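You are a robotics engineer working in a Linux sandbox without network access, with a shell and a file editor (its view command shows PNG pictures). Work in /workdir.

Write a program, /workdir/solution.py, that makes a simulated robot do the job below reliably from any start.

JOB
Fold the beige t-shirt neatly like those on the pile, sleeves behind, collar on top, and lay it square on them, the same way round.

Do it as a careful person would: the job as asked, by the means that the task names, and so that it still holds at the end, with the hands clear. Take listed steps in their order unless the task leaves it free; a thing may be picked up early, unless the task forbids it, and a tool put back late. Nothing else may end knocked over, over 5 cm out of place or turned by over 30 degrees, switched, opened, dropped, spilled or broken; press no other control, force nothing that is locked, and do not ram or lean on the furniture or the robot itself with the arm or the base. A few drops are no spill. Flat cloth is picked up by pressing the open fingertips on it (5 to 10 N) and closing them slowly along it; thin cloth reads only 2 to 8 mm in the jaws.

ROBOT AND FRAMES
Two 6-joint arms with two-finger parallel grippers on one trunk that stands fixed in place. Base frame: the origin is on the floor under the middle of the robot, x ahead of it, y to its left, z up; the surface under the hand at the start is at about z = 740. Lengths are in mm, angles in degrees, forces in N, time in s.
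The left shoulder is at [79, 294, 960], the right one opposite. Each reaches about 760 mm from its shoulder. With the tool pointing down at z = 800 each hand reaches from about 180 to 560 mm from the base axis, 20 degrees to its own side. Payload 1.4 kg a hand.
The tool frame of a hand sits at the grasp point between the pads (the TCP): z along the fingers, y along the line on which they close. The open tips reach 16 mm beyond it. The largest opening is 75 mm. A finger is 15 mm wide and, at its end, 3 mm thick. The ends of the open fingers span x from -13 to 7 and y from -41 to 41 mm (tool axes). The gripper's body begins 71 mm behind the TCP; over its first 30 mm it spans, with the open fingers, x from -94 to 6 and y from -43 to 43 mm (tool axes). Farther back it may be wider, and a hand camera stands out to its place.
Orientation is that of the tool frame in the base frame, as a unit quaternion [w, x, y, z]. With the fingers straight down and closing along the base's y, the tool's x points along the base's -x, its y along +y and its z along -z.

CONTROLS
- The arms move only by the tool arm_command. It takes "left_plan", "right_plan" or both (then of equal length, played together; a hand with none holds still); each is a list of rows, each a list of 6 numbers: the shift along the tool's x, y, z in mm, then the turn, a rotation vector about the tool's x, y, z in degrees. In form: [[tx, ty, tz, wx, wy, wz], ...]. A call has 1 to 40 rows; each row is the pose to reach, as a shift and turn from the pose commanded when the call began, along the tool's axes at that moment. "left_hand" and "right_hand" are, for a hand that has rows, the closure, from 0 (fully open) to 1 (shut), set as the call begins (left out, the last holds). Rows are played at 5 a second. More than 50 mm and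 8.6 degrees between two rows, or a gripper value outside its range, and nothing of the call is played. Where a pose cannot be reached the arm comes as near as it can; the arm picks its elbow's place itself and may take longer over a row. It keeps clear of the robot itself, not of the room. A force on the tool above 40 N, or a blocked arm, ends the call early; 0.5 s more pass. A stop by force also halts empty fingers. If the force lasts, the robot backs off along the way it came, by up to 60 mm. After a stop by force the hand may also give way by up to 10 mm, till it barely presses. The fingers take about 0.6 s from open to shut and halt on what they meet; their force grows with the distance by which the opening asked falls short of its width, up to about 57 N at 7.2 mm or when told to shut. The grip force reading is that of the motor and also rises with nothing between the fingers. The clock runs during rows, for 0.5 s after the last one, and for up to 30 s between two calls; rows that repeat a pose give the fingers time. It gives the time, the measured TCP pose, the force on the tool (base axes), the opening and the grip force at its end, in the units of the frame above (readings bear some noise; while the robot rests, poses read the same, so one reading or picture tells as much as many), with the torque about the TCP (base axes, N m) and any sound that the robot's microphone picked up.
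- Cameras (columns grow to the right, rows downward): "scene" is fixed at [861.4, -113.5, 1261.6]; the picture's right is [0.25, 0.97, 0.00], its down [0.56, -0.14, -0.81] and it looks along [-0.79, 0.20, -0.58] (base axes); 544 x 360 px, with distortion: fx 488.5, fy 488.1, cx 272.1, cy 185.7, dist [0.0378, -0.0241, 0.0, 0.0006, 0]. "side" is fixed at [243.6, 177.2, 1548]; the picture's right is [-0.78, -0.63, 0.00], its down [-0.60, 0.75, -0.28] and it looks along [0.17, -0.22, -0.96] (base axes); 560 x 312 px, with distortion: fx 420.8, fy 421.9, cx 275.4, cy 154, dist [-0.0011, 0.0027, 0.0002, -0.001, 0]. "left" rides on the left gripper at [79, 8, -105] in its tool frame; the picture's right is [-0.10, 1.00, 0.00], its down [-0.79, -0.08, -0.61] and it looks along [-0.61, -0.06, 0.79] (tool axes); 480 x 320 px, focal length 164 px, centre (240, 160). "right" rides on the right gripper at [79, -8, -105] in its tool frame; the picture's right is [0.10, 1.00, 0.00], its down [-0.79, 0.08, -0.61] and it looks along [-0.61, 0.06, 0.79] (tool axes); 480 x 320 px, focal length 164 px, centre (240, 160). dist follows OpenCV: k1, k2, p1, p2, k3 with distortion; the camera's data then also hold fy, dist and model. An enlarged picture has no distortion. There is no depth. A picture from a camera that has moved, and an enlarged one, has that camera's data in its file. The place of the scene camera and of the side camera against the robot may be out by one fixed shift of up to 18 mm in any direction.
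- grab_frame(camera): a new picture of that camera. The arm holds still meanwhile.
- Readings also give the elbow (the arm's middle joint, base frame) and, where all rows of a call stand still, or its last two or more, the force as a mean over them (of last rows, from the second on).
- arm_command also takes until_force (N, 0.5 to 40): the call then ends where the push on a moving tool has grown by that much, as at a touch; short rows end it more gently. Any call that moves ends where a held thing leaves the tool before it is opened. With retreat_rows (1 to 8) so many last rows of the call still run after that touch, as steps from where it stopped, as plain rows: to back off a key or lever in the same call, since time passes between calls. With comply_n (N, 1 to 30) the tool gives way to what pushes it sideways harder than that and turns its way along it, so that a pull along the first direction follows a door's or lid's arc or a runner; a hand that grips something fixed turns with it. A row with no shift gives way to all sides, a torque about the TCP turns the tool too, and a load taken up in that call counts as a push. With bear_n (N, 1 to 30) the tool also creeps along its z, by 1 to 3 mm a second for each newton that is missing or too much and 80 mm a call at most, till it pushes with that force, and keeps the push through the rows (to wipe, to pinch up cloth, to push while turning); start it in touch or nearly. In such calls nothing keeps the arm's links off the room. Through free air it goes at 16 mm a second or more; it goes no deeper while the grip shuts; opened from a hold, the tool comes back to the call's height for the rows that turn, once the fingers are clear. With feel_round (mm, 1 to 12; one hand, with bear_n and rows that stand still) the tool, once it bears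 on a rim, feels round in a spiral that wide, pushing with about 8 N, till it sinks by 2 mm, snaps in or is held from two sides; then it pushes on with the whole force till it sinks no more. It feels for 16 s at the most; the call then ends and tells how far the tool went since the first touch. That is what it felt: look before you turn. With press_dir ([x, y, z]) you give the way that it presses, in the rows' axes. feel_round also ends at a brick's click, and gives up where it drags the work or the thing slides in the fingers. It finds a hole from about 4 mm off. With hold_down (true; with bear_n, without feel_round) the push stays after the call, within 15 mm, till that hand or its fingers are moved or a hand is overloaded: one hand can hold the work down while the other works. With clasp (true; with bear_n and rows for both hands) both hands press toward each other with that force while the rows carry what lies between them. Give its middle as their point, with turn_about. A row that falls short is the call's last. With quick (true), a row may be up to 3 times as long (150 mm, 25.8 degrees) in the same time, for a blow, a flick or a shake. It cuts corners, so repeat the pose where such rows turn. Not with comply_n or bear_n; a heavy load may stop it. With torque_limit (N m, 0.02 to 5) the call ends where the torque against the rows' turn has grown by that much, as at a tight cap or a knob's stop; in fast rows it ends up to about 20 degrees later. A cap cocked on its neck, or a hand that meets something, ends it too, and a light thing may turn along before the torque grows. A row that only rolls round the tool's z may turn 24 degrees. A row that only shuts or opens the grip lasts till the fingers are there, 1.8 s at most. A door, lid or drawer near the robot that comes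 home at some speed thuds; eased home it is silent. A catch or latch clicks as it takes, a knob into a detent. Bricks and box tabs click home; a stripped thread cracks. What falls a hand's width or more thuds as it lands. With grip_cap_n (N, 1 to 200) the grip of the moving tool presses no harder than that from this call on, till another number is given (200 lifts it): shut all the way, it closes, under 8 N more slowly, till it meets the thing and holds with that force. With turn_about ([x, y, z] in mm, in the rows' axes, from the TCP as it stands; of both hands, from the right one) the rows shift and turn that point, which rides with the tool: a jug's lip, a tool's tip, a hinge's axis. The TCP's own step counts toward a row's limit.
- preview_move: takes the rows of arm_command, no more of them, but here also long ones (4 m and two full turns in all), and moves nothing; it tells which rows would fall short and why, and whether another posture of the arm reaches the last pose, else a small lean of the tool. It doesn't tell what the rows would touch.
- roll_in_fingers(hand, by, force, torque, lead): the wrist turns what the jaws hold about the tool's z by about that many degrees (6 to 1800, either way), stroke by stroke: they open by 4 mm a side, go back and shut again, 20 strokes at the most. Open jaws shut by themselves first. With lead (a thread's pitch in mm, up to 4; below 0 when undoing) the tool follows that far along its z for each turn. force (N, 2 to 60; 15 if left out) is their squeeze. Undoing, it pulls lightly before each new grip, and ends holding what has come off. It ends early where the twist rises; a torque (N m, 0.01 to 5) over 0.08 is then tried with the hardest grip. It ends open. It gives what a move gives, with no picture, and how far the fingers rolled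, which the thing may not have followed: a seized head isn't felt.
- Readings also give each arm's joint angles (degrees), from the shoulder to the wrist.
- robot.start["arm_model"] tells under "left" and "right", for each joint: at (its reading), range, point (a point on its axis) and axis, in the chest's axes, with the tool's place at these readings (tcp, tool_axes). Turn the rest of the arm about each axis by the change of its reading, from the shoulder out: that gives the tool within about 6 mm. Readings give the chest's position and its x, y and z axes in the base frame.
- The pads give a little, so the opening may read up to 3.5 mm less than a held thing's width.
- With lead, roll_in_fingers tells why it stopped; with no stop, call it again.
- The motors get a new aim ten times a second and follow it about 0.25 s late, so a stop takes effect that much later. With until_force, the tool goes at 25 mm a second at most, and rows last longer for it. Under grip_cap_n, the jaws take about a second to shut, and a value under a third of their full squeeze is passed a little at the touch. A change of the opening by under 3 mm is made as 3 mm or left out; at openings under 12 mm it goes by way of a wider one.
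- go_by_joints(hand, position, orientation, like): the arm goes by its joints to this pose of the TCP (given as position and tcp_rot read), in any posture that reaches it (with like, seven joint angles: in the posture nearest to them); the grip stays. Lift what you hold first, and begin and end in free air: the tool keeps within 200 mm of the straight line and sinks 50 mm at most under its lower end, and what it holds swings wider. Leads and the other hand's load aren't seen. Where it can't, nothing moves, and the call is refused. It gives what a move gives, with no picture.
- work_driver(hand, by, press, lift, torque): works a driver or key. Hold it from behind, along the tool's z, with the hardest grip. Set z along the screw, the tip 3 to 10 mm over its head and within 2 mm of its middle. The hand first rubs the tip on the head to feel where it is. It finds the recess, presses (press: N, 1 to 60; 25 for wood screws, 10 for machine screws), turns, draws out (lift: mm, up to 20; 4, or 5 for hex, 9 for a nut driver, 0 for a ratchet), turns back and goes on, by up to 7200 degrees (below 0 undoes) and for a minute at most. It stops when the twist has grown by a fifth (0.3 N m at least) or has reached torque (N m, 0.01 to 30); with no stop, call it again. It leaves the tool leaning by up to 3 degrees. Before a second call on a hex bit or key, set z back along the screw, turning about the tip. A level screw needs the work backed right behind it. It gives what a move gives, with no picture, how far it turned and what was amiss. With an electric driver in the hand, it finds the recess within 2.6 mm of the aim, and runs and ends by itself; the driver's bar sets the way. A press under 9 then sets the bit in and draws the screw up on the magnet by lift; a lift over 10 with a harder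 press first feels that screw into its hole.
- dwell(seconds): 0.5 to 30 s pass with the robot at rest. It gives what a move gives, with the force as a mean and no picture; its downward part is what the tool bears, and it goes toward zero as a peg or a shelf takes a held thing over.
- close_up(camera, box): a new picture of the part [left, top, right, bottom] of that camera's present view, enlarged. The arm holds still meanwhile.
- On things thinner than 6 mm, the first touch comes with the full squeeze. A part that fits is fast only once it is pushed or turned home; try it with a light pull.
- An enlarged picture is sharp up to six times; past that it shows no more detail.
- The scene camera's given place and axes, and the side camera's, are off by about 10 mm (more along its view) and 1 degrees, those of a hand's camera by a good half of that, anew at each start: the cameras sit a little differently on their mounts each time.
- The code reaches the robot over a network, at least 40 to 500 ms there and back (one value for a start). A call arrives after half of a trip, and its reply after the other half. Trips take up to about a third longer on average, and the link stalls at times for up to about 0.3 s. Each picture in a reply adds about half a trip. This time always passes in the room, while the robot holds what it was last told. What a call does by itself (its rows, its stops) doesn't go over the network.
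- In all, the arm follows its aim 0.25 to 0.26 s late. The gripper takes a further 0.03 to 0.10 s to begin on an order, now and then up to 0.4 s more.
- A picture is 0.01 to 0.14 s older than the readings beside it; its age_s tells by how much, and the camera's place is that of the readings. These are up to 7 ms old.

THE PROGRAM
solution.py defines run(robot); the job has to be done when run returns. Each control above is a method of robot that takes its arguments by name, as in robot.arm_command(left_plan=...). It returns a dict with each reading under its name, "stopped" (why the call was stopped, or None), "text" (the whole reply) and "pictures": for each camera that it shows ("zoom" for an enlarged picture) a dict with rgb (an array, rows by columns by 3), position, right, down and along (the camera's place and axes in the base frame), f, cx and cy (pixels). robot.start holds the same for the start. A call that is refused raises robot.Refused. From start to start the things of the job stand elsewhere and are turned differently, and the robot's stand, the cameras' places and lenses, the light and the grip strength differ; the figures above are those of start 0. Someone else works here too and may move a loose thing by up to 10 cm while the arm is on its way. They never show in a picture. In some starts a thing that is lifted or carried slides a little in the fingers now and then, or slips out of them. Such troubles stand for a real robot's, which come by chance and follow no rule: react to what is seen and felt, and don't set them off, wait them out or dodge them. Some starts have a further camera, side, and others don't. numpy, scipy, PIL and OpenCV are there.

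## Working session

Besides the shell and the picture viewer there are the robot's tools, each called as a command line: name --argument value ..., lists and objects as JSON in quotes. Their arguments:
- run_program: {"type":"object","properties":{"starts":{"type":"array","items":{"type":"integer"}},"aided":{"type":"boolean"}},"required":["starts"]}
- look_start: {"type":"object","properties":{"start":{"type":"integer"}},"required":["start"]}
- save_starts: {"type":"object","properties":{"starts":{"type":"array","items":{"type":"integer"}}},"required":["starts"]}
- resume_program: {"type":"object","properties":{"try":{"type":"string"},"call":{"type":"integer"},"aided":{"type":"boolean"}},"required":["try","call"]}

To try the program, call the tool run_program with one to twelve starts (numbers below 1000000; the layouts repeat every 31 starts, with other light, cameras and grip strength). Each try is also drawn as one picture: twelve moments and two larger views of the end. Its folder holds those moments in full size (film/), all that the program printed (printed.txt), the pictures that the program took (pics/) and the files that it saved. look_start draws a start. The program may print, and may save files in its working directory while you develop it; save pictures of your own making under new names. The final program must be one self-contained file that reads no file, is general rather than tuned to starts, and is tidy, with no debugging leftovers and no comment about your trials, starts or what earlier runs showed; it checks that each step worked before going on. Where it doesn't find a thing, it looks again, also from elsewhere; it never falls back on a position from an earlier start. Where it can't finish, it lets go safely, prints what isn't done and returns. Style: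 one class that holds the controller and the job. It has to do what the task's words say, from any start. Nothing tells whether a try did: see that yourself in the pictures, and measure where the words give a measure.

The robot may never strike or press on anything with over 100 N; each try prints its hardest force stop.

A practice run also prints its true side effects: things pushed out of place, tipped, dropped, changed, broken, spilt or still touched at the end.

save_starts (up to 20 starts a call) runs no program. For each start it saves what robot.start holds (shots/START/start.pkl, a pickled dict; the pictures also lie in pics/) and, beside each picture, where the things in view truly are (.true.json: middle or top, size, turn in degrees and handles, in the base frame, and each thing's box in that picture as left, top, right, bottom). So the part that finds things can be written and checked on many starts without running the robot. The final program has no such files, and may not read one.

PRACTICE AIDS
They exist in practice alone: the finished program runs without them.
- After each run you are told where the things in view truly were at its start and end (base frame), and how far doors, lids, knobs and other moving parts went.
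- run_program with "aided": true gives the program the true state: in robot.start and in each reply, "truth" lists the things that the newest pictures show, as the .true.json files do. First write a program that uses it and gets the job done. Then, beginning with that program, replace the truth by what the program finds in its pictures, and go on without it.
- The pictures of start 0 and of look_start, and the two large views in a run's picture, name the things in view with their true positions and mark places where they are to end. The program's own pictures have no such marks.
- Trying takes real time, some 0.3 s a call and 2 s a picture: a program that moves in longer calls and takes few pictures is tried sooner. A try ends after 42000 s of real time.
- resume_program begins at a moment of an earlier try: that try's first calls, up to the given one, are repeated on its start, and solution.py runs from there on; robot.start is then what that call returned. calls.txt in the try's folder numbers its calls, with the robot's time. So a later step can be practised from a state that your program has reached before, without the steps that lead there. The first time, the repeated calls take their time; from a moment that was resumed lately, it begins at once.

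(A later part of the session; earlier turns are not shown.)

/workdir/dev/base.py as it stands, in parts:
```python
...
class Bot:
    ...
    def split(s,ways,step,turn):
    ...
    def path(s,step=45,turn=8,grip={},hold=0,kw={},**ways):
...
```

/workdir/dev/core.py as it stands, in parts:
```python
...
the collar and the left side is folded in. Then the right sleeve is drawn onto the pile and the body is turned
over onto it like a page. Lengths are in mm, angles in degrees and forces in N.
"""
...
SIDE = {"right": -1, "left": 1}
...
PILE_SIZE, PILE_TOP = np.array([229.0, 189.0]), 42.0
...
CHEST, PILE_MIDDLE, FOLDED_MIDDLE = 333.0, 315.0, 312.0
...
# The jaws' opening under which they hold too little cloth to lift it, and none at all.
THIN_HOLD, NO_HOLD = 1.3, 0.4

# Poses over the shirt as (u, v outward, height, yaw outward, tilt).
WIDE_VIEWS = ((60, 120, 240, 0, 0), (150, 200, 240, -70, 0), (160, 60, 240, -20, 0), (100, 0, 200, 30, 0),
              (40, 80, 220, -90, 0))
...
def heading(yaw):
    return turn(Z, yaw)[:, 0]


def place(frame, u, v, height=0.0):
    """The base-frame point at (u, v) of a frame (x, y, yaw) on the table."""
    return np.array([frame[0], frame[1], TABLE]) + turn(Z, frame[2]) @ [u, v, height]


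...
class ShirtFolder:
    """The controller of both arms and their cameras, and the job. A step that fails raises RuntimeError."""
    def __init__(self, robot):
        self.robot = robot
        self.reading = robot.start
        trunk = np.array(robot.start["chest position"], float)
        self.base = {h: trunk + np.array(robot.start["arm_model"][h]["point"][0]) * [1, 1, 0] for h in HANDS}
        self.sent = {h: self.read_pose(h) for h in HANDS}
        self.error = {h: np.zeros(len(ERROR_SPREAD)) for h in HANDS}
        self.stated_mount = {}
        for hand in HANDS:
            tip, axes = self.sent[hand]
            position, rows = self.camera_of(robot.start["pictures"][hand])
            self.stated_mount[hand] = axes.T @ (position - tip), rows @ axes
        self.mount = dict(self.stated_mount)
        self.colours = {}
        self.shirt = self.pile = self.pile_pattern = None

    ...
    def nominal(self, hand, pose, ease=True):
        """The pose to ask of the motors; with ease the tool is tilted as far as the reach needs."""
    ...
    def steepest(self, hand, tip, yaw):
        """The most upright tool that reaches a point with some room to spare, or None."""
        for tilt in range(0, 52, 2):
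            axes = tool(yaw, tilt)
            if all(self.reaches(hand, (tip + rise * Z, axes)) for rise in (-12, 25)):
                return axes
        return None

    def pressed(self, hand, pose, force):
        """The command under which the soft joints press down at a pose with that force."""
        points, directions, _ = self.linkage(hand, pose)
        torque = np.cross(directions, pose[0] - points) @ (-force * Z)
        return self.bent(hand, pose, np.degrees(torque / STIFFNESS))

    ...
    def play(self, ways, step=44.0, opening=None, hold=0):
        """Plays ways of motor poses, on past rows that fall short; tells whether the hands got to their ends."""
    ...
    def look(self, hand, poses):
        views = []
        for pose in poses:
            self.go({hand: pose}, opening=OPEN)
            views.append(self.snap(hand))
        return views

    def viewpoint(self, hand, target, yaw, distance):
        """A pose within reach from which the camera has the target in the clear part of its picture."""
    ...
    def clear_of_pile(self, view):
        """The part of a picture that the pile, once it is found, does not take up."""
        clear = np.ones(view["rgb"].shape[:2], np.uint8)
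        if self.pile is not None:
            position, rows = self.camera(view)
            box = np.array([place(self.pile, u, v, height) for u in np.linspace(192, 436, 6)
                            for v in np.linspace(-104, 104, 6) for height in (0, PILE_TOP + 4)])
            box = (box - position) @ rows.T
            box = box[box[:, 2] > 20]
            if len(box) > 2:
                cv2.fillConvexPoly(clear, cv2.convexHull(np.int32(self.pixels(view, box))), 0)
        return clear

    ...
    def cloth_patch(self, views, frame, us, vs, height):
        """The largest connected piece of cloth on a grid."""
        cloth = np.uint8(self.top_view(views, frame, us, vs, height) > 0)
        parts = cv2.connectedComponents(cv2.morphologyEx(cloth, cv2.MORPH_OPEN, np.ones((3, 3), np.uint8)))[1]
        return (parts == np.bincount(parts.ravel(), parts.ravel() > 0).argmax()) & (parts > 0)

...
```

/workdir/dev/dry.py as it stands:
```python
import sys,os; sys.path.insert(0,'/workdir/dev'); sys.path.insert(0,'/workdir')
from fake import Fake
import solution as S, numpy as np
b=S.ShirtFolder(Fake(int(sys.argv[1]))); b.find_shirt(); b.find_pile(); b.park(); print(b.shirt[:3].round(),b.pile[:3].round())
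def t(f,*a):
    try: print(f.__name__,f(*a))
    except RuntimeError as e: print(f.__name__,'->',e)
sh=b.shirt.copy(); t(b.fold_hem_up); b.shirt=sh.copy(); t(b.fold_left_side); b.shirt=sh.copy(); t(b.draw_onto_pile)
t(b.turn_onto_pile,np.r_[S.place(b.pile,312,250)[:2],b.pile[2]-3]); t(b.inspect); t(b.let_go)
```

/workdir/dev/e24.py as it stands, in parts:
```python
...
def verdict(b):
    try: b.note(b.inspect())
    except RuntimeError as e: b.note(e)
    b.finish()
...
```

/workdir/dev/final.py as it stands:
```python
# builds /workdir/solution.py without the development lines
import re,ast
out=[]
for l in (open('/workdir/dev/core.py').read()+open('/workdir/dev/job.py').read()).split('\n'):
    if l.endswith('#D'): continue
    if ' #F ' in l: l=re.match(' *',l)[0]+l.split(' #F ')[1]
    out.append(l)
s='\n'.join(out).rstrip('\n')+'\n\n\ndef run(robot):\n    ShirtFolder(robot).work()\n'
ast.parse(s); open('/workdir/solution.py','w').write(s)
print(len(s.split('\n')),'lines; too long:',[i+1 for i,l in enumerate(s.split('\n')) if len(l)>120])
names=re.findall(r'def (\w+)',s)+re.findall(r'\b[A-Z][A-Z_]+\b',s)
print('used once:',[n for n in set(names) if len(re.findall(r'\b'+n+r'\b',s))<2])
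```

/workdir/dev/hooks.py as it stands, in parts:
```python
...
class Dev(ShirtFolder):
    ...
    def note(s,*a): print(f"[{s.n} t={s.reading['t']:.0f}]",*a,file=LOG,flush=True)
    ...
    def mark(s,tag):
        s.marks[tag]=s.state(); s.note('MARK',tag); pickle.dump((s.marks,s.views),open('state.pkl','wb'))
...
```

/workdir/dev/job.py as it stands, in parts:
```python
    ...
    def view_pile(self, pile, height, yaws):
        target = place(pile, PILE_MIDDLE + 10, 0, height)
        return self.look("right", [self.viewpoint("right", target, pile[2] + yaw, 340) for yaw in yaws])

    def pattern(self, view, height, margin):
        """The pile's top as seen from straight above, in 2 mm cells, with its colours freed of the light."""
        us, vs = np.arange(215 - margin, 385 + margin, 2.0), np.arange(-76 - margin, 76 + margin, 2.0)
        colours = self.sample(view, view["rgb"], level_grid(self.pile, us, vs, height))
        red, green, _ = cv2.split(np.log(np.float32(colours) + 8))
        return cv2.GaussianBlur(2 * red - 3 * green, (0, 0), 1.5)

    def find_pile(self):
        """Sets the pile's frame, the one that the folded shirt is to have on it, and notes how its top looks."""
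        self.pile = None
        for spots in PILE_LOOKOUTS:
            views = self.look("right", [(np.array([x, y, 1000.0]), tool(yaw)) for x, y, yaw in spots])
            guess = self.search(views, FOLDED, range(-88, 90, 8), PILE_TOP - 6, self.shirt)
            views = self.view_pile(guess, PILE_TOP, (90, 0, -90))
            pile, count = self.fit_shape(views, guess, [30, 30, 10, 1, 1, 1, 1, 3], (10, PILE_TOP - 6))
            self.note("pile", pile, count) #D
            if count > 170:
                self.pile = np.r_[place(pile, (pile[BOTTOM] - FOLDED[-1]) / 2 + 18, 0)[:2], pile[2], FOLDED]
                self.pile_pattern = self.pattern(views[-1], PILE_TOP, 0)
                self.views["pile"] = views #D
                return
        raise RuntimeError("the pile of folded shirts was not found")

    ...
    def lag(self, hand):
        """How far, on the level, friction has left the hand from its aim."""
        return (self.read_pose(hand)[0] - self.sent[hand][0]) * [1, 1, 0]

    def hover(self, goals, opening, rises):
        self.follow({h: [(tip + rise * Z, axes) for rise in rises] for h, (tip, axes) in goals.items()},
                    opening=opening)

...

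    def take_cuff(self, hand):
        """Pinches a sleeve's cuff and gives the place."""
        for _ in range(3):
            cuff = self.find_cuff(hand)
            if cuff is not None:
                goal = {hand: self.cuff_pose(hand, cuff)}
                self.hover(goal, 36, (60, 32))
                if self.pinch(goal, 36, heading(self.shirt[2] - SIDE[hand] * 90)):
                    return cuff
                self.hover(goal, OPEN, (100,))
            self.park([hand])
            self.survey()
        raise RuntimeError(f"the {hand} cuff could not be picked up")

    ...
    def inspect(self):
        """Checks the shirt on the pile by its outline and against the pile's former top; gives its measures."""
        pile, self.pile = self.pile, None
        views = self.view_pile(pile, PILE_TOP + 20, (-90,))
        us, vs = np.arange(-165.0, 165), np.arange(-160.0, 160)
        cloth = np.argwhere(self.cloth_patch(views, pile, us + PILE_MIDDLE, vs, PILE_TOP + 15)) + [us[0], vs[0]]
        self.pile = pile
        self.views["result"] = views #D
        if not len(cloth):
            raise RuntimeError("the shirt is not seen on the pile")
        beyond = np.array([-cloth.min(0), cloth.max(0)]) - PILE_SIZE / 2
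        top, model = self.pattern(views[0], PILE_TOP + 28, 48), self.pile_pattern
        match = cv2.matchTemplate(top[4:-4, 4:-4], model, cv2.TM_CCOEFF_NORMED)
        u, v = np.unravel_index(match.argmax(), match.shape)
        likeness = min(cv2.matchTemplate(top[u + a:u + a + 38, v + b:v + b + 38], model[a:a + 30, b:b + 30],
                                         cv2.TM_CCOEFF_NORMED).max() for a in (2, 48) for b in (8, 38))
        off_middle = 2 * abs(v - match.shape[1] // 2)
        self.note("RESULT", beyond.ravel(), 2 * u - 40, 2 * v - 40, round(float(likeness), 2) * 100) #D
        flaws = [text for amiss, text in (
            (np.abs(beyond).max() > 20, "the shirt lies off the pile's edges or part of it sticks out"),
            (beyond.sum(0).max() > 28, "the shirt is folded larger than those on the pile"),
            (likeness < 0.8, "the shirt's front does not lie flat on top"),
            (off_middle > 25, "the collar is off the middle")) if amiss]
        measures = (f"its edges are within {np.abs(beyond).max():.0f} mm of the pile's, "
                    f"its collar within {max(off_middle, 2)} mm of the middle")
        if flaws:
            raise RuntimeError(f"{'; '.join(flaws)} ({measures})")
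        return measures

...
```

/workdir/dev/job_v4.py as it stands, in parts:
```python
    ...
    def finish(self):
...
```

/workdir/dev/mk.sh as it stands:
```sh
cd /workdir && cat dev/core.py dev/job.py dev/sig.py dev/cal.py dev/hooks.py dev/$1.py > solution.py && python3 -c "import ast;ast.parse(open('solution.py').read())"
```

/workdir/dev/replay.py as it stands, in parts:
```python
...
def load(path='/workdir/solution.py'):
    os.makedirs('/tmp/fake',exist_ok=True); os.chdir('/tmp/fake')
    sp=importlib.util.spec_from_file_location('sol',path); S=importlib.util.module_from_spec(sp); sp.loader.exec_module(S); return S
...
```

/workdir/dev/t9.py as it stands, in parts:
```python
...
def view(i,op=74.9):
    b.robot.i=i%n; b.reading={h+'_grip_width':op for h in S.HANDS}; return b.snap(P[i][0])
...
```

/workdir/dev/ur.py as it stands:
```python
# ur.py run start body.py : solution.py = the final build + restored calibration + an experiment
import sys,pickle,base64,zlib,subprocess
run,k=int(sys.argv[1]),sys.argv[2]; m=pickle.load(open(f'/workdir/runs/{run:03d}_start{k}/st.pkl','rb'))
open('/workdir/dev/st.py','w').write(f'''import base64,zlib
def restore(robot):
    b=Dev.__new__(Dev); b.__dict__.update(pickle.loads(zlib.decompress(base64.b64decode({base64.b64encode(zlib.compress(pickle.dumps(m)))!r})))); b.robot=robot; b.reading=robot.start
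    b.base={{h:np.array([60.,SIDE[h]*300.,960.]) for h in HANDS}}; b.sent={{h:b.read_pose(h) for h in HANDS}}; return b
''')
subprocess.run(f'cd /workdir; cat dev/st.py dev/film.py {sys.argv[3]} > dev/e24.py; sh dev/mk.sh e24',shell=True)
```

resume_program --try "053_start159" --call 144

```text
start 159: the program ran to its end; ended at 314 s after 13 calls; force stops 0; side effects: none; picture: runs/058_start159/film.png
truly, at the start (base frame, mm): beige t-shirt middle [459.0, -53.0, 742.0], its own corners (two of the hem, then the upper outer ends) [[279.0, -274.0, 742.0], [191.0, 47.0, 742.0], [503.0, 221.0, 743.0], [636.0, -266.0, 743.0]], the middle of its top edge [654.0, 1.0, 742.0], 100% lying open; side handle middle [409.0, 364.0, 762.0], turned -75.0 degrees; water pan middle [194.0, 352.0, 772.0], turned -75.0 degrees; lid knob middle [307.0, 393.0, 757.0], turned -75.0 degrees; folded beige t-shirt middle [515.0, -498.0, 771.0], turned -94.0 degrees; folded beige t-shirt middle [518.0, -493.0, 750.0], turned -96.0 degrees; handle rest middle [402.0, 388.0, 750.0], turned -75.0 degrees; side handle middle [396.0, 412.0, 762.0], turned -75.0 degrees
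truly, at the end (base frame, mm): beige t-shirt middle [504.0, -500.0, 795.0], its own corners (two of the hem, then the upper outer ends) [[580.0, -495.0, 789.0], [554.0, -541.0, 799.0], [531.0, -473.0, 795.0], [538.0, -551.0, 782.0]], the middle of its top edge [621.0, -500.0, 783.0], 30% lying open; lid knob middle [307.0, 393.0, 757.0], turned -75.0 degrees; side handle middle [396.0, 412.0, 762.0], turned -75.0 degrees; water pan middle [194.0, 352.0, 772.0], turned -75.0 degrees; smoker lid middle [314.0, 540.0, 775.0], turned -75.0 degrees; side handle middle [409.0, 364.0, 762.0], turned -75.0 degrees; fire door middle [112.0, 488.0, 784.0], turned -75.0 degrees; handle rest middle [402.0, 388.0, 750.0], turned -75.0 degrees; folded beige t-shirt middle [515.0, -498.0, 771.0], turned -94.0 degrees; parts stand middle [88.0, 572.0, 763.0], turned -75.0 degrees; folded beige t-shirt middle [518.0, -493.0, 750.0], turned -96.0 degrees; fire bowl middle [238.0, 753.0, 790.0], turned -75.0 degrees; leaflet middle [606.0, 605.0, 873.0], turned -75.0 degrees
```

```bash
cd /workdir && python3 dev/ur.py 45 130 dev/r3.py
```

```text
(no output)
```

resume_program --try "045_start130" --call 148

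```text
start 130: the program ran to its end; ended at 272 s after 21 calls; force stops 0; side effects: none; picture: runs/059_start130/film.png
truly, at the start (base frame, mm): beige t-shirt middle [459.0, 160.0, 742.0], its own corners (two of the hem, then the upper outer ends) [[279.0, -62.0, 742.0], [191.0, 259.0, 742.0], [503.0, 433.0, 743.0], [636.0, -54.0, 743.0]], the middle of its top edge [654.0, 213.0, 742.0], 100% lying open; side handle middle [409.0, 576.0, 762.0], turned -75.0 degrees; water pan middle [194.0, 564.0, 772.0], turned -75.0 degrees; lid knob middle [307.0, 605.0, 757.0], turned -75.0 degrees; handle rest middle [402.0, 600.0, 750.0], turned -75.0 degrees; folded beige t-shirt middle [487.0, -283.0, 771.0], turned -88.0 degrees; side handle middle [396.0, 624.0, 762.0], turned -75.0 degrees; folded beige t-shirt middle [489.0, -277.0, 750.0], turned -90.0 degrees
truly, at the end (base frame, mm): beige t-shirt middle [471.0, -286.0, 795.0], its own corners (two of the hem, then the upper outer ends) [[495.0, -250.0, 787.0], [532.0, -336.0, 800.0], [480.0, -243.0, 796.0], [506.0, -335.0, 782.0]], the middle of its top edge [589.0, -286.0, 783.0], 29% lying open; water pan middle [194.0, 564.0, 772.0], turned -75.0 degrees; lid knob middle [307.0, 605.0, 757.0], turned -75.0 degrees; side handle middle [409.0, 576.0, 762.0], turned -75.0 degrees; side handle middle [396.0, 624.0, 762.0], turned -75.0 degrees; handle rest middle [402.0, 600.0, 750.0], turned -75.0 degrees; folded beige t-shirt middle [488.0, -283.0, 771.0], turned -88.0 degrees; folded beige t-shirt middle [489.0, -277.0, 750.0], turned -90.0 degrees
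```

```bash
cd /workdir && python3 dev/ur.py 29 106 dev/r3.py
```

```text
(no output)
```

resume_program --try "029_start106" --call 148

```text
start 106: the program ran to its end; ended at 322 s after 21 calls; force stops 0; side effects: none; picture: runs/060_start106/film.png
truly, at the start (base frame, mm): beige t-shirt middle [459.0, -53.0, 742.0], its own corners (two of the hem, then the upper outer ends) [[279.0, -274.0, 742.0], [191.0, 47.0, 742.0], [503.0, 221.0, 743.0], [636.0, -266.0, 743.0]], the middle of its top edge [654.0, 1.0, 742.0], 100% lying open; water pan middle [194.0, 352.0, 772.0], turned -75.0 degrees; side handle middle [409.0, 364.0, 762.0], turned -75.0 degrees; lid knob middle [307.0, 393.0, 757.0], turned -75.0 degrees; handle rest middle [402.0, 388.0, 750.0], turned -75.0 degrees; side handle middle [396.0, 412.0, 762.0], turned -75.0 degrees; folded beige t-shirt middle [498.0, -443.0, 771.0], turned -66.0 degrees; folded beige t-shirt middle [498.0, -433.0, 750.0], turned -69.0 degrees
truly, at the end (base frame, mm): beige t-shirt middle [484.0, -444.0, 794.0], its own corners (two of the hem, then the upper outer ends) [[535.0, -380.0, 786.0], [563.0, -482.0, 799.0], [487.0, -415.0, 786.0], [536.0, -456.0, 782.0]], the middle of its top edge [599.0, -396.0, 783.0], 32% lying open; lid knob middle [307.0, 393.0, 757.0], turned -75.0 degrees; water pan middle [194.0, 352.0, 772.0], turned -75.0 degrees; side handle middle [396.0, 412.0, 762.0], turned -75.0 degrees; smoker lid middle [314.0, 540.0, 775.0], turned -75.0 degrees; side handle middle [409.0, 364.0, 762.0], turned -75.0 degrees; fire door middle [112.0, 488.0, 784.0], turned -75.0 degrees; handle rest middle [402.0, 388.0, 750.0], turned -75.0 degrees; folded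 beige t-shirt middle [498.0, -442.0, 771.0], turned -66.0 degrees; folded beige t-shirt middle [498.0, -433.0, 750.0], turned -69.0 degrees; parts stand middle [88.0, 572.0, 763.0], turned -75.0 degrees; fire bowl middle [238.0, 753.0, 790.0], turned -75.0 degrees; leaflet middle [606.0, 605.0, 873.0], turned -75.0 degrees
```

```bash
cd /workdir && cp dev/sol_052.py solution.py; for r in 058_start159 059_start130 060_start106; do echo $r; cut -c1-160 runs/$r/log.txt | head -12; done; python3 - <<'E'
import cv2,numpy as np
ims=[cv2.imread(f'/workdir/runs/{r}/d01_tug.png') for r in ('058_start159','059_start130','060_start106')]
W=max(i.shape[1] for i in ims)
cv2.imwrite('/workdir/dev/a.png',np.vstack([np.pad(i,((0,0),(0,W-i.shape[1]),(0,0))) for i in ims]))
E
```

```text
058_start159
[2 t=294] before pig 16 6 neck 416.5 slack 8.5
[6 t=301]  down [399.1   8. ] 2.2312204351444507 29.999999999999993
[7 t=303]  drawn [414.6   8.3] 1.5204190527397259
[10 t=309] after pig 16 6 neck 423.0 slack 2.0
059_start130
[2 t=245] before pig 12 0 neck 405.0 slack 16.0
[6 t=250]  down [388.9  -1.9] 3.1774524057624376 15.999999999999995
[7 t=252]  drawn [404.9  -1.2] 1.9471211054411697
[10 t=257] after pig 14 0 neck 410.0 slack 13.0
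[14 t=262]  down [392.9  -0.9] 2.4528363857584736 15.999999999999995
[15 t=264]  drawn [407.1  -0.3] 1.9874326872007941
[18 t=268] after pig 16 0 neck 413.0 slack 12.0
060_start106
[2 t=290] before pig 20 8 neck 419.0 slack 10.0
[6 t=297]  down [405.1  10.5] 5.246978069705165 19.999999999999993
[7 t=298]  drawn [415.2  11.9] 4.1106989169196595
[10 t=304] after pig 20 6 neck 424.0 slack 5.0
[14 t=310]  down [408.4  10.5] 5.6037380063253295 19.999999999999993
[15 t=312]  drawn [414.5  11.6] 3.8354180413067525
[18 t=317] after pig 22 6 neck 426.0 slack 5.0
```

View /workdir/dev/a.png

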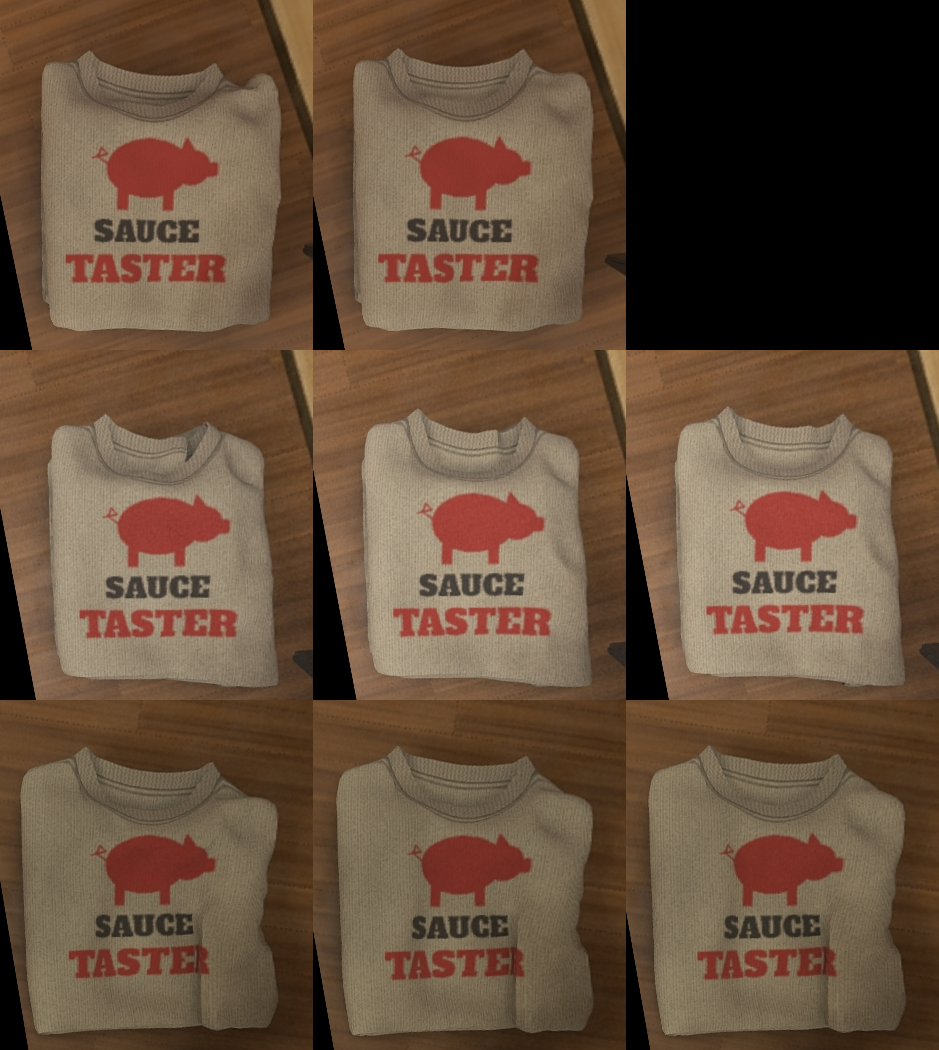

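```bash
cd /workdir && cp dev/core.py dev/core_v9.py && cp dev/job.py dev/job_v9.py && grep -n '#D\|#F' dev/core.py dev/job.py | cut -c1-150 | head -60; grep -n "def view_pile" -A26 dev/job.py dev/core.py | cut -c1-150 | head -5; grep -n "def inspect" -A12 dev/job.py | cut -c1-150; grep -n "def work" -A24 dev/job.py | cut -c1-150
```

```text
dev/core.py:250:    def command(self, **arguments): #D
dev/core.py:251:        self.reading = self.robot.arm_command(**arguments) #D
dev/core.py:252: #D
dev/core.py:287:        self.command(**arguments) #F self.reading = self.robot.arm_command(**arguments)
dev/core.py:335:        picture = self.grab(hand) #F picture = self.robot.grab_frame(camera=hand)["pictures"][hand]
dev/core.py:572:            self.note("calibrated", self.shirt, [round(self.agreement(v), 2) for v in views], self.error) #D
dev/job.py:23:            self.note("pile", pile, count) #D
dev/job.py:27:                self.views["pile"] = views #D
dev/job.py:54:        self.note("refit", shape, count) #D
dev/job.py:68:                self.picture("left" if self.shirt[5] < 200 else "half", views) #D
dev/job.py:90:        self.note("cuff", shift, len(points)) #D
dev/job.py:100:            self.save("top_drawn", self.mosaic(views, self.pile[:3], np.arange(480, 160, -1), np.arange(340, 140, -1), 10)) #D
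dev/job.py:108:                self.note("left edge", u, v, "near far", near, far, "yaw", np.degrees(slope)) #D
dev/job.py:133:            self.note("pressed", {h: (self.pose(h)[0] - goals[h][0], self.reading[h + "_ft_force"]) for h in goals}) #D
dev/job.py:135:            self.note("shut", {h: (self.pose(h)[0] - goals[h][0], self.opening(h)) for h in goals}) #D
dev/job.py:203:            self.note("hem grips", grips) #D
dev/job.py:209:            self.note("hover", [self.agreement(v, 6) * 100 for v in views], {h: self.pose(h)[0] - goals[h][0] for h in HANDS}) #D
dev/job.py:210:            self.views.setdefault("hover", []).extend(views) #D
dev/job.py:263:        self.note("line", local(self.shirt, frame[:2]), near) #D
dev/job.py:272:            self.note("dragged", beyond, local(frame, place(self.shirt, CHEST, 0))[1], self.shirt[2] - frame[2]) #D
dev/job.py:278:        self.note("laid", {h: (local(self.shirt, self.pose(h)[0]), round(self.pose(h)[0][2] - TABLE), self.opening(h)) for h in HANDS})
dev/job.py:298:            self.note("swung", local(self.shirt, self.pose("left")[0]), round(self.pose("left")[0][2] - TABLE), self.opening("left")) #
dev/job.py:314:            self.note("cuff at", np.array([u, v]), "body at", local(self.pile, place(self.shirt, CHEST, 0)), self.shirt[2] - self.pile[
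dev/job.py:320:            self.note("drawn", local(self.pile, self.pose("right")[0]), self.opening("right")) #D
dev/job.py:348:        self.note("put", local(self.pile, self.pose("right")[0]), self.pose("right")[0][2] - TABLE, self.opening("right"), tilt, round(
dev/job.py:370:        self.views["result"] = views #D
dev/job.py:380:        self.note("RESULT", beyond.ravel(), 2 * u - 40, 2 * v - 40, round(float(likeness), 2) * 100) #D
dev/job.py:409:            self.mark("start") #D
dev/job.py:411:            self.mark("half") #D
dev/job.py:414:            self.mark("left") #D
dev/job.py:416:            self.mark("drawn") #D
dev/job.py:418:            self.mark("turned") #D
dev/job.py:422:        if self.pile is not None: self.finish() #D
dev/job.py:425:        self.note("VERDICT", outcome) #D
dev/job.py:4:    def view_pile(self, pile, height, yaws):
dev/job.py-5-        target = place(pile, PILE_MIDDLE + 10, 0, height)
dev/job.py-6-        return self.look("right", [self.viewpoint("right", target, pile[2] + yaw, 340) for yaw in yaws])
dev/job.py-7-
dev/job.py-8-    def pattern(self, view, height, margin):
363:    def inspect(self):
364-        """Checks the shirt on the pile by its outline and against the pile's former top; gives its measures."""
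365-        pile, self.pile = self.pile, None
366-        views = self.view_pile(pile, PILE_TOP + 20, (-90,))
367-        us, vs = np.arange(-165.0, 165), np.arange(-160.0, 160)
368-        cloth = np.argwhere(self.cloth_patch(views, pile, us + PILE_MIDDLE, vs, PILE_TOP + 15)) + [us[0], vs[0]]
369-        self.pile = pile
370-        self.views["result"] = views #D
371-        if not len(cloth):
372-            raise RuntimeError("the shirt is not seen on the pile")
373-        beyond = np.array([-cloth.min(0), cloth.max(0)]) - PILE_SIZE / 2
374-        top, model = self.pattern(views[0], PILE_TOP + 28, 48), self.pile_pattern
375-        match = cv2.matchTemplate(top[4:-4, 4:-4], model, cv2.TM_CCOEFF_NORMED)
404:    def work(self):
405-        try:
406-            self.find_shirt()
407-            self.find_pile()
408-            self.park()
409-            self.mark("start") #D
410-            self.fold_hem_up()
411-            self.mark("half") #D
412-            self.fold_left_side()
413-            self.find_pile()
414-            self.mark("left") #D
415-            edge = self.draw_onto_pile()
416-            self.mark("drawn") #D
417-            self.turn_onto_pile(edge)
418-            self.mark("turned") #D
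419-            outcome = f"Done: the shirt lies folded on the pile; {self.inspect()}."
420-        except (RuntimeError, ValueError, self.robot.Refused) as trouble:
421-            outcome = f"Not done: {trouble}."
422-        if self.pile is not None: self.finish() #D
423-        self.let_go()
424-        print(outcome)
425-        self.note("VERDICT", outcome) #D
```

```bash
cd /workdir && python3 - <<'E'
def sub(path,pairs):
    s=open(path).read()
    for a,b in pairs:
        assert s.count(a)==1,(a,s.count(a)); s=s.replace(a,b)
    open(path,'w').write(s)
sub('dev/core.py',[
('THIN_HOLD, NO_HOLD = 1.3, 0.4\n','THIN_HOLD, NO_HOLD = 1.3, 0.4\n# The length of cloth bunched below the collar that is worth smoothing, that makes a crease, and that is past mending.\nBUNCHED, CREASED, CRUMPLED = 5, 8, 30\n'),
('self.shirt = self.pile = self.pile_pattern = None','self.shirt = self.pile = self.pile_pattern = self.pile_neck = None'),
('''        """The part of a picture that the pile, once it is found, does not take up."""
''','''        """The part of a picture that the pile, once it is found, does not take up; all of a view meant for it."""
'''),
('        if self.pile is not None:\n            position','        if self.pile is not None and not view.get("of_pile"):\n            position'),
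])
sub('dev/job.py',[
('''        return self.look("right", [self.viewpoint("right", target, pile[2] + yaw, 340) for yaw in yaws])
''','''        views = self.look("right", [self.viewpoint("right", target, pile[2] + yaw, 340) for yaw in yaws])
        return [dict(view, of_pile=True) for view in views]
'''),
('''    def find_pile(self):
''','''    def neck(self, view, v, height):
        """The u, in the pile's frame, at which the cloth ends behind a collar that lies at v."""
        us = np.arange(330, 480.0)
        cloth = self.cloth_patch([view], self.pile, us, v + np.arange(-20, 20.0), height)
        return np.median(us[::-1][cloth[::-1].argmax(0)])

    def find_collar(self, view):
        """The (u, v) of the laid shirt's neck, and how much nearer to its print it is than on the pile's former top."""
        middle = self.pile_pattern[40:80, 15:61]
        match = cv2.matchTemplate(self.pattern(view, PILE_TOP + 28, 48), middle, cv2.TM_CCOEFF_NORMED)
        shift, v = 2 * (np.array(np.unravel_index(match.argmax(), match.shape)) - [40, 15]) - 48
        u = self.neck(view, v, PILE_TOP + 3)
        return u, v, self.pile_neck + shift - u

    def find_pile(self):
'''),
('''                self.pile_pattern = self.pattern(views[-1], PILE_TOP, 0)
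''','''                self.pile_pattern = self.pattern(views[-1], PILE_TOP, 0)
                self.pile_neck = self.neck(views[-1], 0, PILE_TOP - 3)
'''),
('''    def take_cuff(self, hand):
''','''    def draw_out(self, hand, spot, yaw, length):
        """Presses the open fingertips on a spot, if it is within reach, and draws the cloth along a heading."""
        stroke = length * heading(yaw)
        axes = self.steepest(hand, spot + stroke, yaw)
        if axes is not None:
            self.hover({hand: (spot, axes)}, 60, (90, 35))
            start, end = (self.nominal(hand, (tip - self.lag(hand), axes)) for tip in (spot, spot + stroke))
            if self.play({hand: [(start[0] + 14 * Z, start[1]), start, self.pressed(hand, start, 6)]}, step=16):
                self.play({hand: [self.pressed(hand, end, 6)]}, step=8)
            self.play({hand: [(end[0] + rise * Z, end[1]) for rise in (20, 90)]}, step=20)

    def take_cuff(self, hand):
'''),
('''    def inspect(self):
        """Checks the shirt on the pile by its outline and against the pile's former top; gives its measures."""
        pile, self.pile = self.pile, None
        views = self.view_pile(pile, PILE_TOP + 20, (-90,))
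        us, vs = np.arange(-165.0, 165), np.arange(-160.0, 160)
        cloth = np.argwhere(self.cloth_patch(views, pile, us + PILE_MIDDLE, vs, PILE_TOP + 15)) + [us[0], vs[0]]
        self.pile = pile
''','''    def smooth_collar(self):
        """Draws the collar out, by more than the joints' friction takes up, while cloth is bunched below it."""
        for _ in range(2):
            u, v, slack = self.find_collar(self.view_pile(self.pile, PILE_TOP + 20, (-90,))[0])
            self.note("collar", u, v, slack) #D
            if not BUNCHED < slack < CRUMPLED:
                return
            self.draw_out("right", place(self.pile, u - 10, v, PILE_TOP + 3), self.pile[2], min(slack, 14) + 17)

    def inspect(self):
        """Checks the shirt on the pile by its outline and against the pile's former top; gives its measures."""
        views = self.view_pile(self.pile, PILE_TOP + 20, (-90,))
        us, vs = np.arange(-165.0, 165), np.arange(-160.0, 160)
        cloth = np.argwhere(self.cloth_patch(views, self.pile, us + PILE_MIDDLE, vs, PILE_TOP + 15)) + [us[0], vs[0]]
'''),
('''            (off_middle > 25, "the collar is off the middle")) if amiss]''','''            (self.find_collar(views[0])[2] > CREASED, "the cloth is bunched below the collar"),
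            (off_middle > 25, "the collar is off the middle")) if amiss]'''),
('''            self.mark("turned") #D
''','''            self.mark("turned") #D
            self.smooth_collar()
'''),
])
sub('dev/core.py',[('''over onto it like a page. Lengths are in mm, angles in degrees and forces in N.''','''over onto it like a page, patted flat and smoothed at the collar. Lengths are in mm, angles in degrees, forces in N.''')])
E
python3 dev/final.py && python3 dev/dry.py 3 | tail -4 | cut -c1-250; cp solution.py dev/sol_061.py
cat > dev/t12.py <<'E'
import sys,pickle; sys.path.insert(0,'/workdir/dev')
from replay import *
S=load('/workdir/dev/sol_061.py'); out=[]
for f in sorted(glob.glob('/workdir/runs/*/lastviews.pkl')):
    d=os.path.dirname(f); b=S.ShirtFolder.__new__(S.ShirtFolder); b.base={h:np.array([60.,S.SIDE[h]*300.,960.]) for h in S.HANDS}; st=pickle.load(open(d+'/st.pkl','rb')); b.__dict__.update(st)
    before,after=[dict(v,of_pile=True) for v in pickle.load(open(f,'rb'))]
    for v in (before,after): v.pop('labels',None)
    st['pile_neck']=b.pile_neck=b.neck(before,0,S.PILE_TOP-3); pickle.dump(st,open(d+'/st.pkl','wb')); b.view_pile=lambda *a:[after]
    try: r='ok'; b.inspect()
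    except RuntimeError as e: r=str(e).split('(')[0][-50:]
    out.append(f'{d[-3:]} {b.find_collar(after)[2]:.0f} {r}')
print(' | '.join(out))
E
python3 dev/t12.py
cat > dev/r4.py <<'E'
def run(robot):
    global BUNCHED
    b=restore(robot); b.peeks=False; b.finish()
    u,v,slack=b.find_collar(b.view_pile(b.pile,PILE_TOP+20,(-90,))[0])
    if slack<=5: b.draw_out('right',place(b.pile,u-10,v,PILE_TOP+3),b.pile[2],6+17)
    b.smooth_collar(); verdict(b)
E
tail -n1 runs/052_start151/calls.txt; python3 dev/ur.py 53 159 dev/r4.py
```

```text
1010 lines; too long: []
used once: ['__init__', 'INTER_CUBIC', 'INTER_LINEAR', 'run']
draw_onto_pile [405.5  96.3  11.5]
turn_onto_pile None
inspect -> the shirt lies off the pile's edges or part of it sticks out; the shirt's front does not lie flat on top (its edges are within 26 mm of the pile's, its collar within 8 mm of the middle)
let_go None
106 10 lat on top; the cloth is bunched below the collar  | 109 2 ok | 113 -12 ies off the pile's edges or part of it sticks out  | 114 -1 ok | 130 12 the cloth is bunched below the collar  | 144 2 ok | 145 -4 ok | 148 2 ok | 149 1 ok | 150 3 ok | 151 4 ok | 152 2 ok | 153 2 ok | 154 2 ok | 155 4 ok | 161 2 ok | 175 3 ok | 176 -1 ok | 207 1 ok | 156 1 ok | 157 1 ok | 158 2 ok | 159 9 the cloth is bunched below the collar  | 160 0 ok | 162 -1 ok | 163 1 ok | 164 1 ok | 165 3 ok
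145 280.7 s arm_command
```

resume_program --try "053_start159" --call 144

```text
start 159: the program ran to its end; ended at 325 s after 20 calls; force stops 0; side effects: none; picture: runs/061_start159/film.png
truly, at the start (base frame, mm): beige t-shirt middle [459.0, -53.0, 742.0], its own corners (two of the hem, then the upper outer ends) [[279.0, -274.0, 742.0], [191.0, 47.0, 742.0], [503.0, 221.0, 743.0], [636.0, -266.0, 743.0]], the middle of its top edge [654.0, 1.0, 742.0], 100% lying open; side handle middle [409.0, 364.0, 762.0], turned -75.0 degrees; water pan middle [194.0, 352.0, 772.0], turned -75.0 degrees; lid knob middle [307.0, 393.0, 757.0], turned -75.0 degrees; folded beige t-shirt middle [515.0, -498.0, 771.0], turned -94.0 degrees; folded beige t-shirt middle [518.0, -493.0, 750.0], turned -96.0 degrees; handle rest middle [402.0, 388.0, 750.0], turned -75.0 degrees; side handle middle [396.0, 412.0, 762.0], turned -75.0 degrees
truly, at the end (base frame, mm): beige t-shirt middle [504.0, -500.0, 795.0], its own corners (two of the hem, then the upper outer ends) [[579.0, -495.0, 789.0], [554.0, -541.0, 799.0], [531.0, -473.0, 795.0], [538.0, -551.0, 782.0]], the middle of its top edge [621.0, -500.0, 783.0], 30% lying open; lid knob middle [307.0, 393.0, 757.0], turned -75.0 degrees; side handle middle [396.0, 412.0, 762.0], turned -75.0 degrees; water pan middle [194.0, 352.0, 772.0], turned -75.0 degrees; smoker lid middle [314.0, 540.0, 775.0], turned -75.0 degrees; side handle middle [409.0, 364.0, 762.0], turned -75.0 degrees; fire door middle [112.0, 488.0, 784.0], turned -75.0 degrees; handle rest middle [402.0, 388.0, 750.0], turned -75.0 degrees; folded beige t-shirt middle [515.0, -498.0, 771.0], turned -94.0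 degrees; parts stand middle [88.0, 572.0, 763.0], turned -75.0 degrees; folded beige t-shirt middle [518.0, -493.0, 750.0], turned -96.0 degrees; leaflet middle [606.0, 605.0, 873.0], turned -75.0 degrees
```

```bash
cd /workdir && python3 dev/ur.py 52 151 dev/r4.py
```

```text
(no output)
```

resume_program --try "052_start151" --call 145

```text
start 151: the program ran to its end; ended at 312 s after 18 calls; force stops 0; side effects: none; picture: runs/062_start151/film.png
truly, at the start (base frame, mm): beige t-shirt middle [494.0, 53.0, 742.0], its own corners (two of the hem, then the upper outer ends) [[315.0, -168.0, 742.0], [227.0, 153.0, 742.0], [538.0, 327.0, 743.0], [671.0, -160.0, 743.0]], the middle of its top edge [690.0, 107.0, 742.0], 100% lying open; water pan middle [230.0, 458.0, 772.0], turned -75.0 degrees; side handle middle [444.0, 470.0, 762.0], turned -75.0 degrees; lid knob middle [343.0, 499.0, 757.0], turned -75.0 degrees; folded beige t-shirt middle [576.0, -368.0, 771.0], turned -87.0 degrees; folded beige t-shirt middle [578.0, -362.0, 750.0], turned -90.0 degrees; handle rest middle [438.0, 494.0, 750.0], turned -75.0 degrees; side handle middle [431.0, 518.0, 762.0], turned -75.0 degrees
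truly, at the end (base frame, mm): beige t-shirt middle [560.0, -366.0, 794.0], its own corners (two of the hem, then the upper outer ends) [[649.0, -328.0, 791.0], [627.0, -429.0, 794.0], [571.0, -310.0, 796.0], [601.0, -414.0, 782.0]], the middle of its top edge [683.0, -361.0, 783.0], 28% lying open; water pan middle [230.0, 458.0, 772.0], turned -75.0 degrees; lid knob middle [343.0, 499.0, 757.0], turned -75.0 degrees; side handle middle [444.0, 470.0, 762.0], turned -75.0 degrees; side handle middle [431.0, 518.0, 762.0], turned -75.0 degrees; fire door middle [148.0, 594.0, 784.0], turned -75.0 degrees; handle rest middle [438.0, 494.0, 750.0], turned -75.0 degrees; smoker lid middle [349.0, 646.0, 775.0], turned -75.0 degrees; folded beige t-shirt middle [577.0, -368.0, 771.0], turned -87.0 degrees; folded beige t-shirt middle [578.0, -362.0, 750.0], turned -90.0 degrees; parts stand middle [123.0, 678.0, 763.0], turned -75.0 degrees
```

```bash
cd /workdir && python3 dev/final.py && cmp solution.py dev/sol_061.py; for r in 061_start159 062_start151; do echo $r; cut -c1-200 runs/$r/log.txt | head -8; done; python3 - <<'E'
import cv2,glob,numpy as np
ims=[cv2.imread(f) for r in ('061_start159','062_start151') for f in sorted(glob.glob(f'/workdir/runs/{r}/d*_final.png'))]
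cv2.imwrite('/workdir/dev/a.png',np.hstack(ims))
E
```

```text
1010 lines; too long: []
used once: ['INTER_LINEAR', '__init__', 'run', 'INTER_CUBIC']
061_start159
[8 t=303] collar 417.0 8 9.0
[14 t=317] collar 423.0 6 3.0
[16 t=319] RESULT [ 1.5  9.5  1.5 -1.5] 16 8 95.0
[16 t=319] its edges are within 10 mm of the pile's, its collar within 8 mm of the middle
062_start151
[12 t=304] collar 422.0 -2 0.5
[14 t=306] RESULT [ 5.5 -3.5 -4.5  0.5] 12 0 96.0
[14 t=306] its edges are within 6 mm of the pile's, its collar within 2 mm of the middle
```

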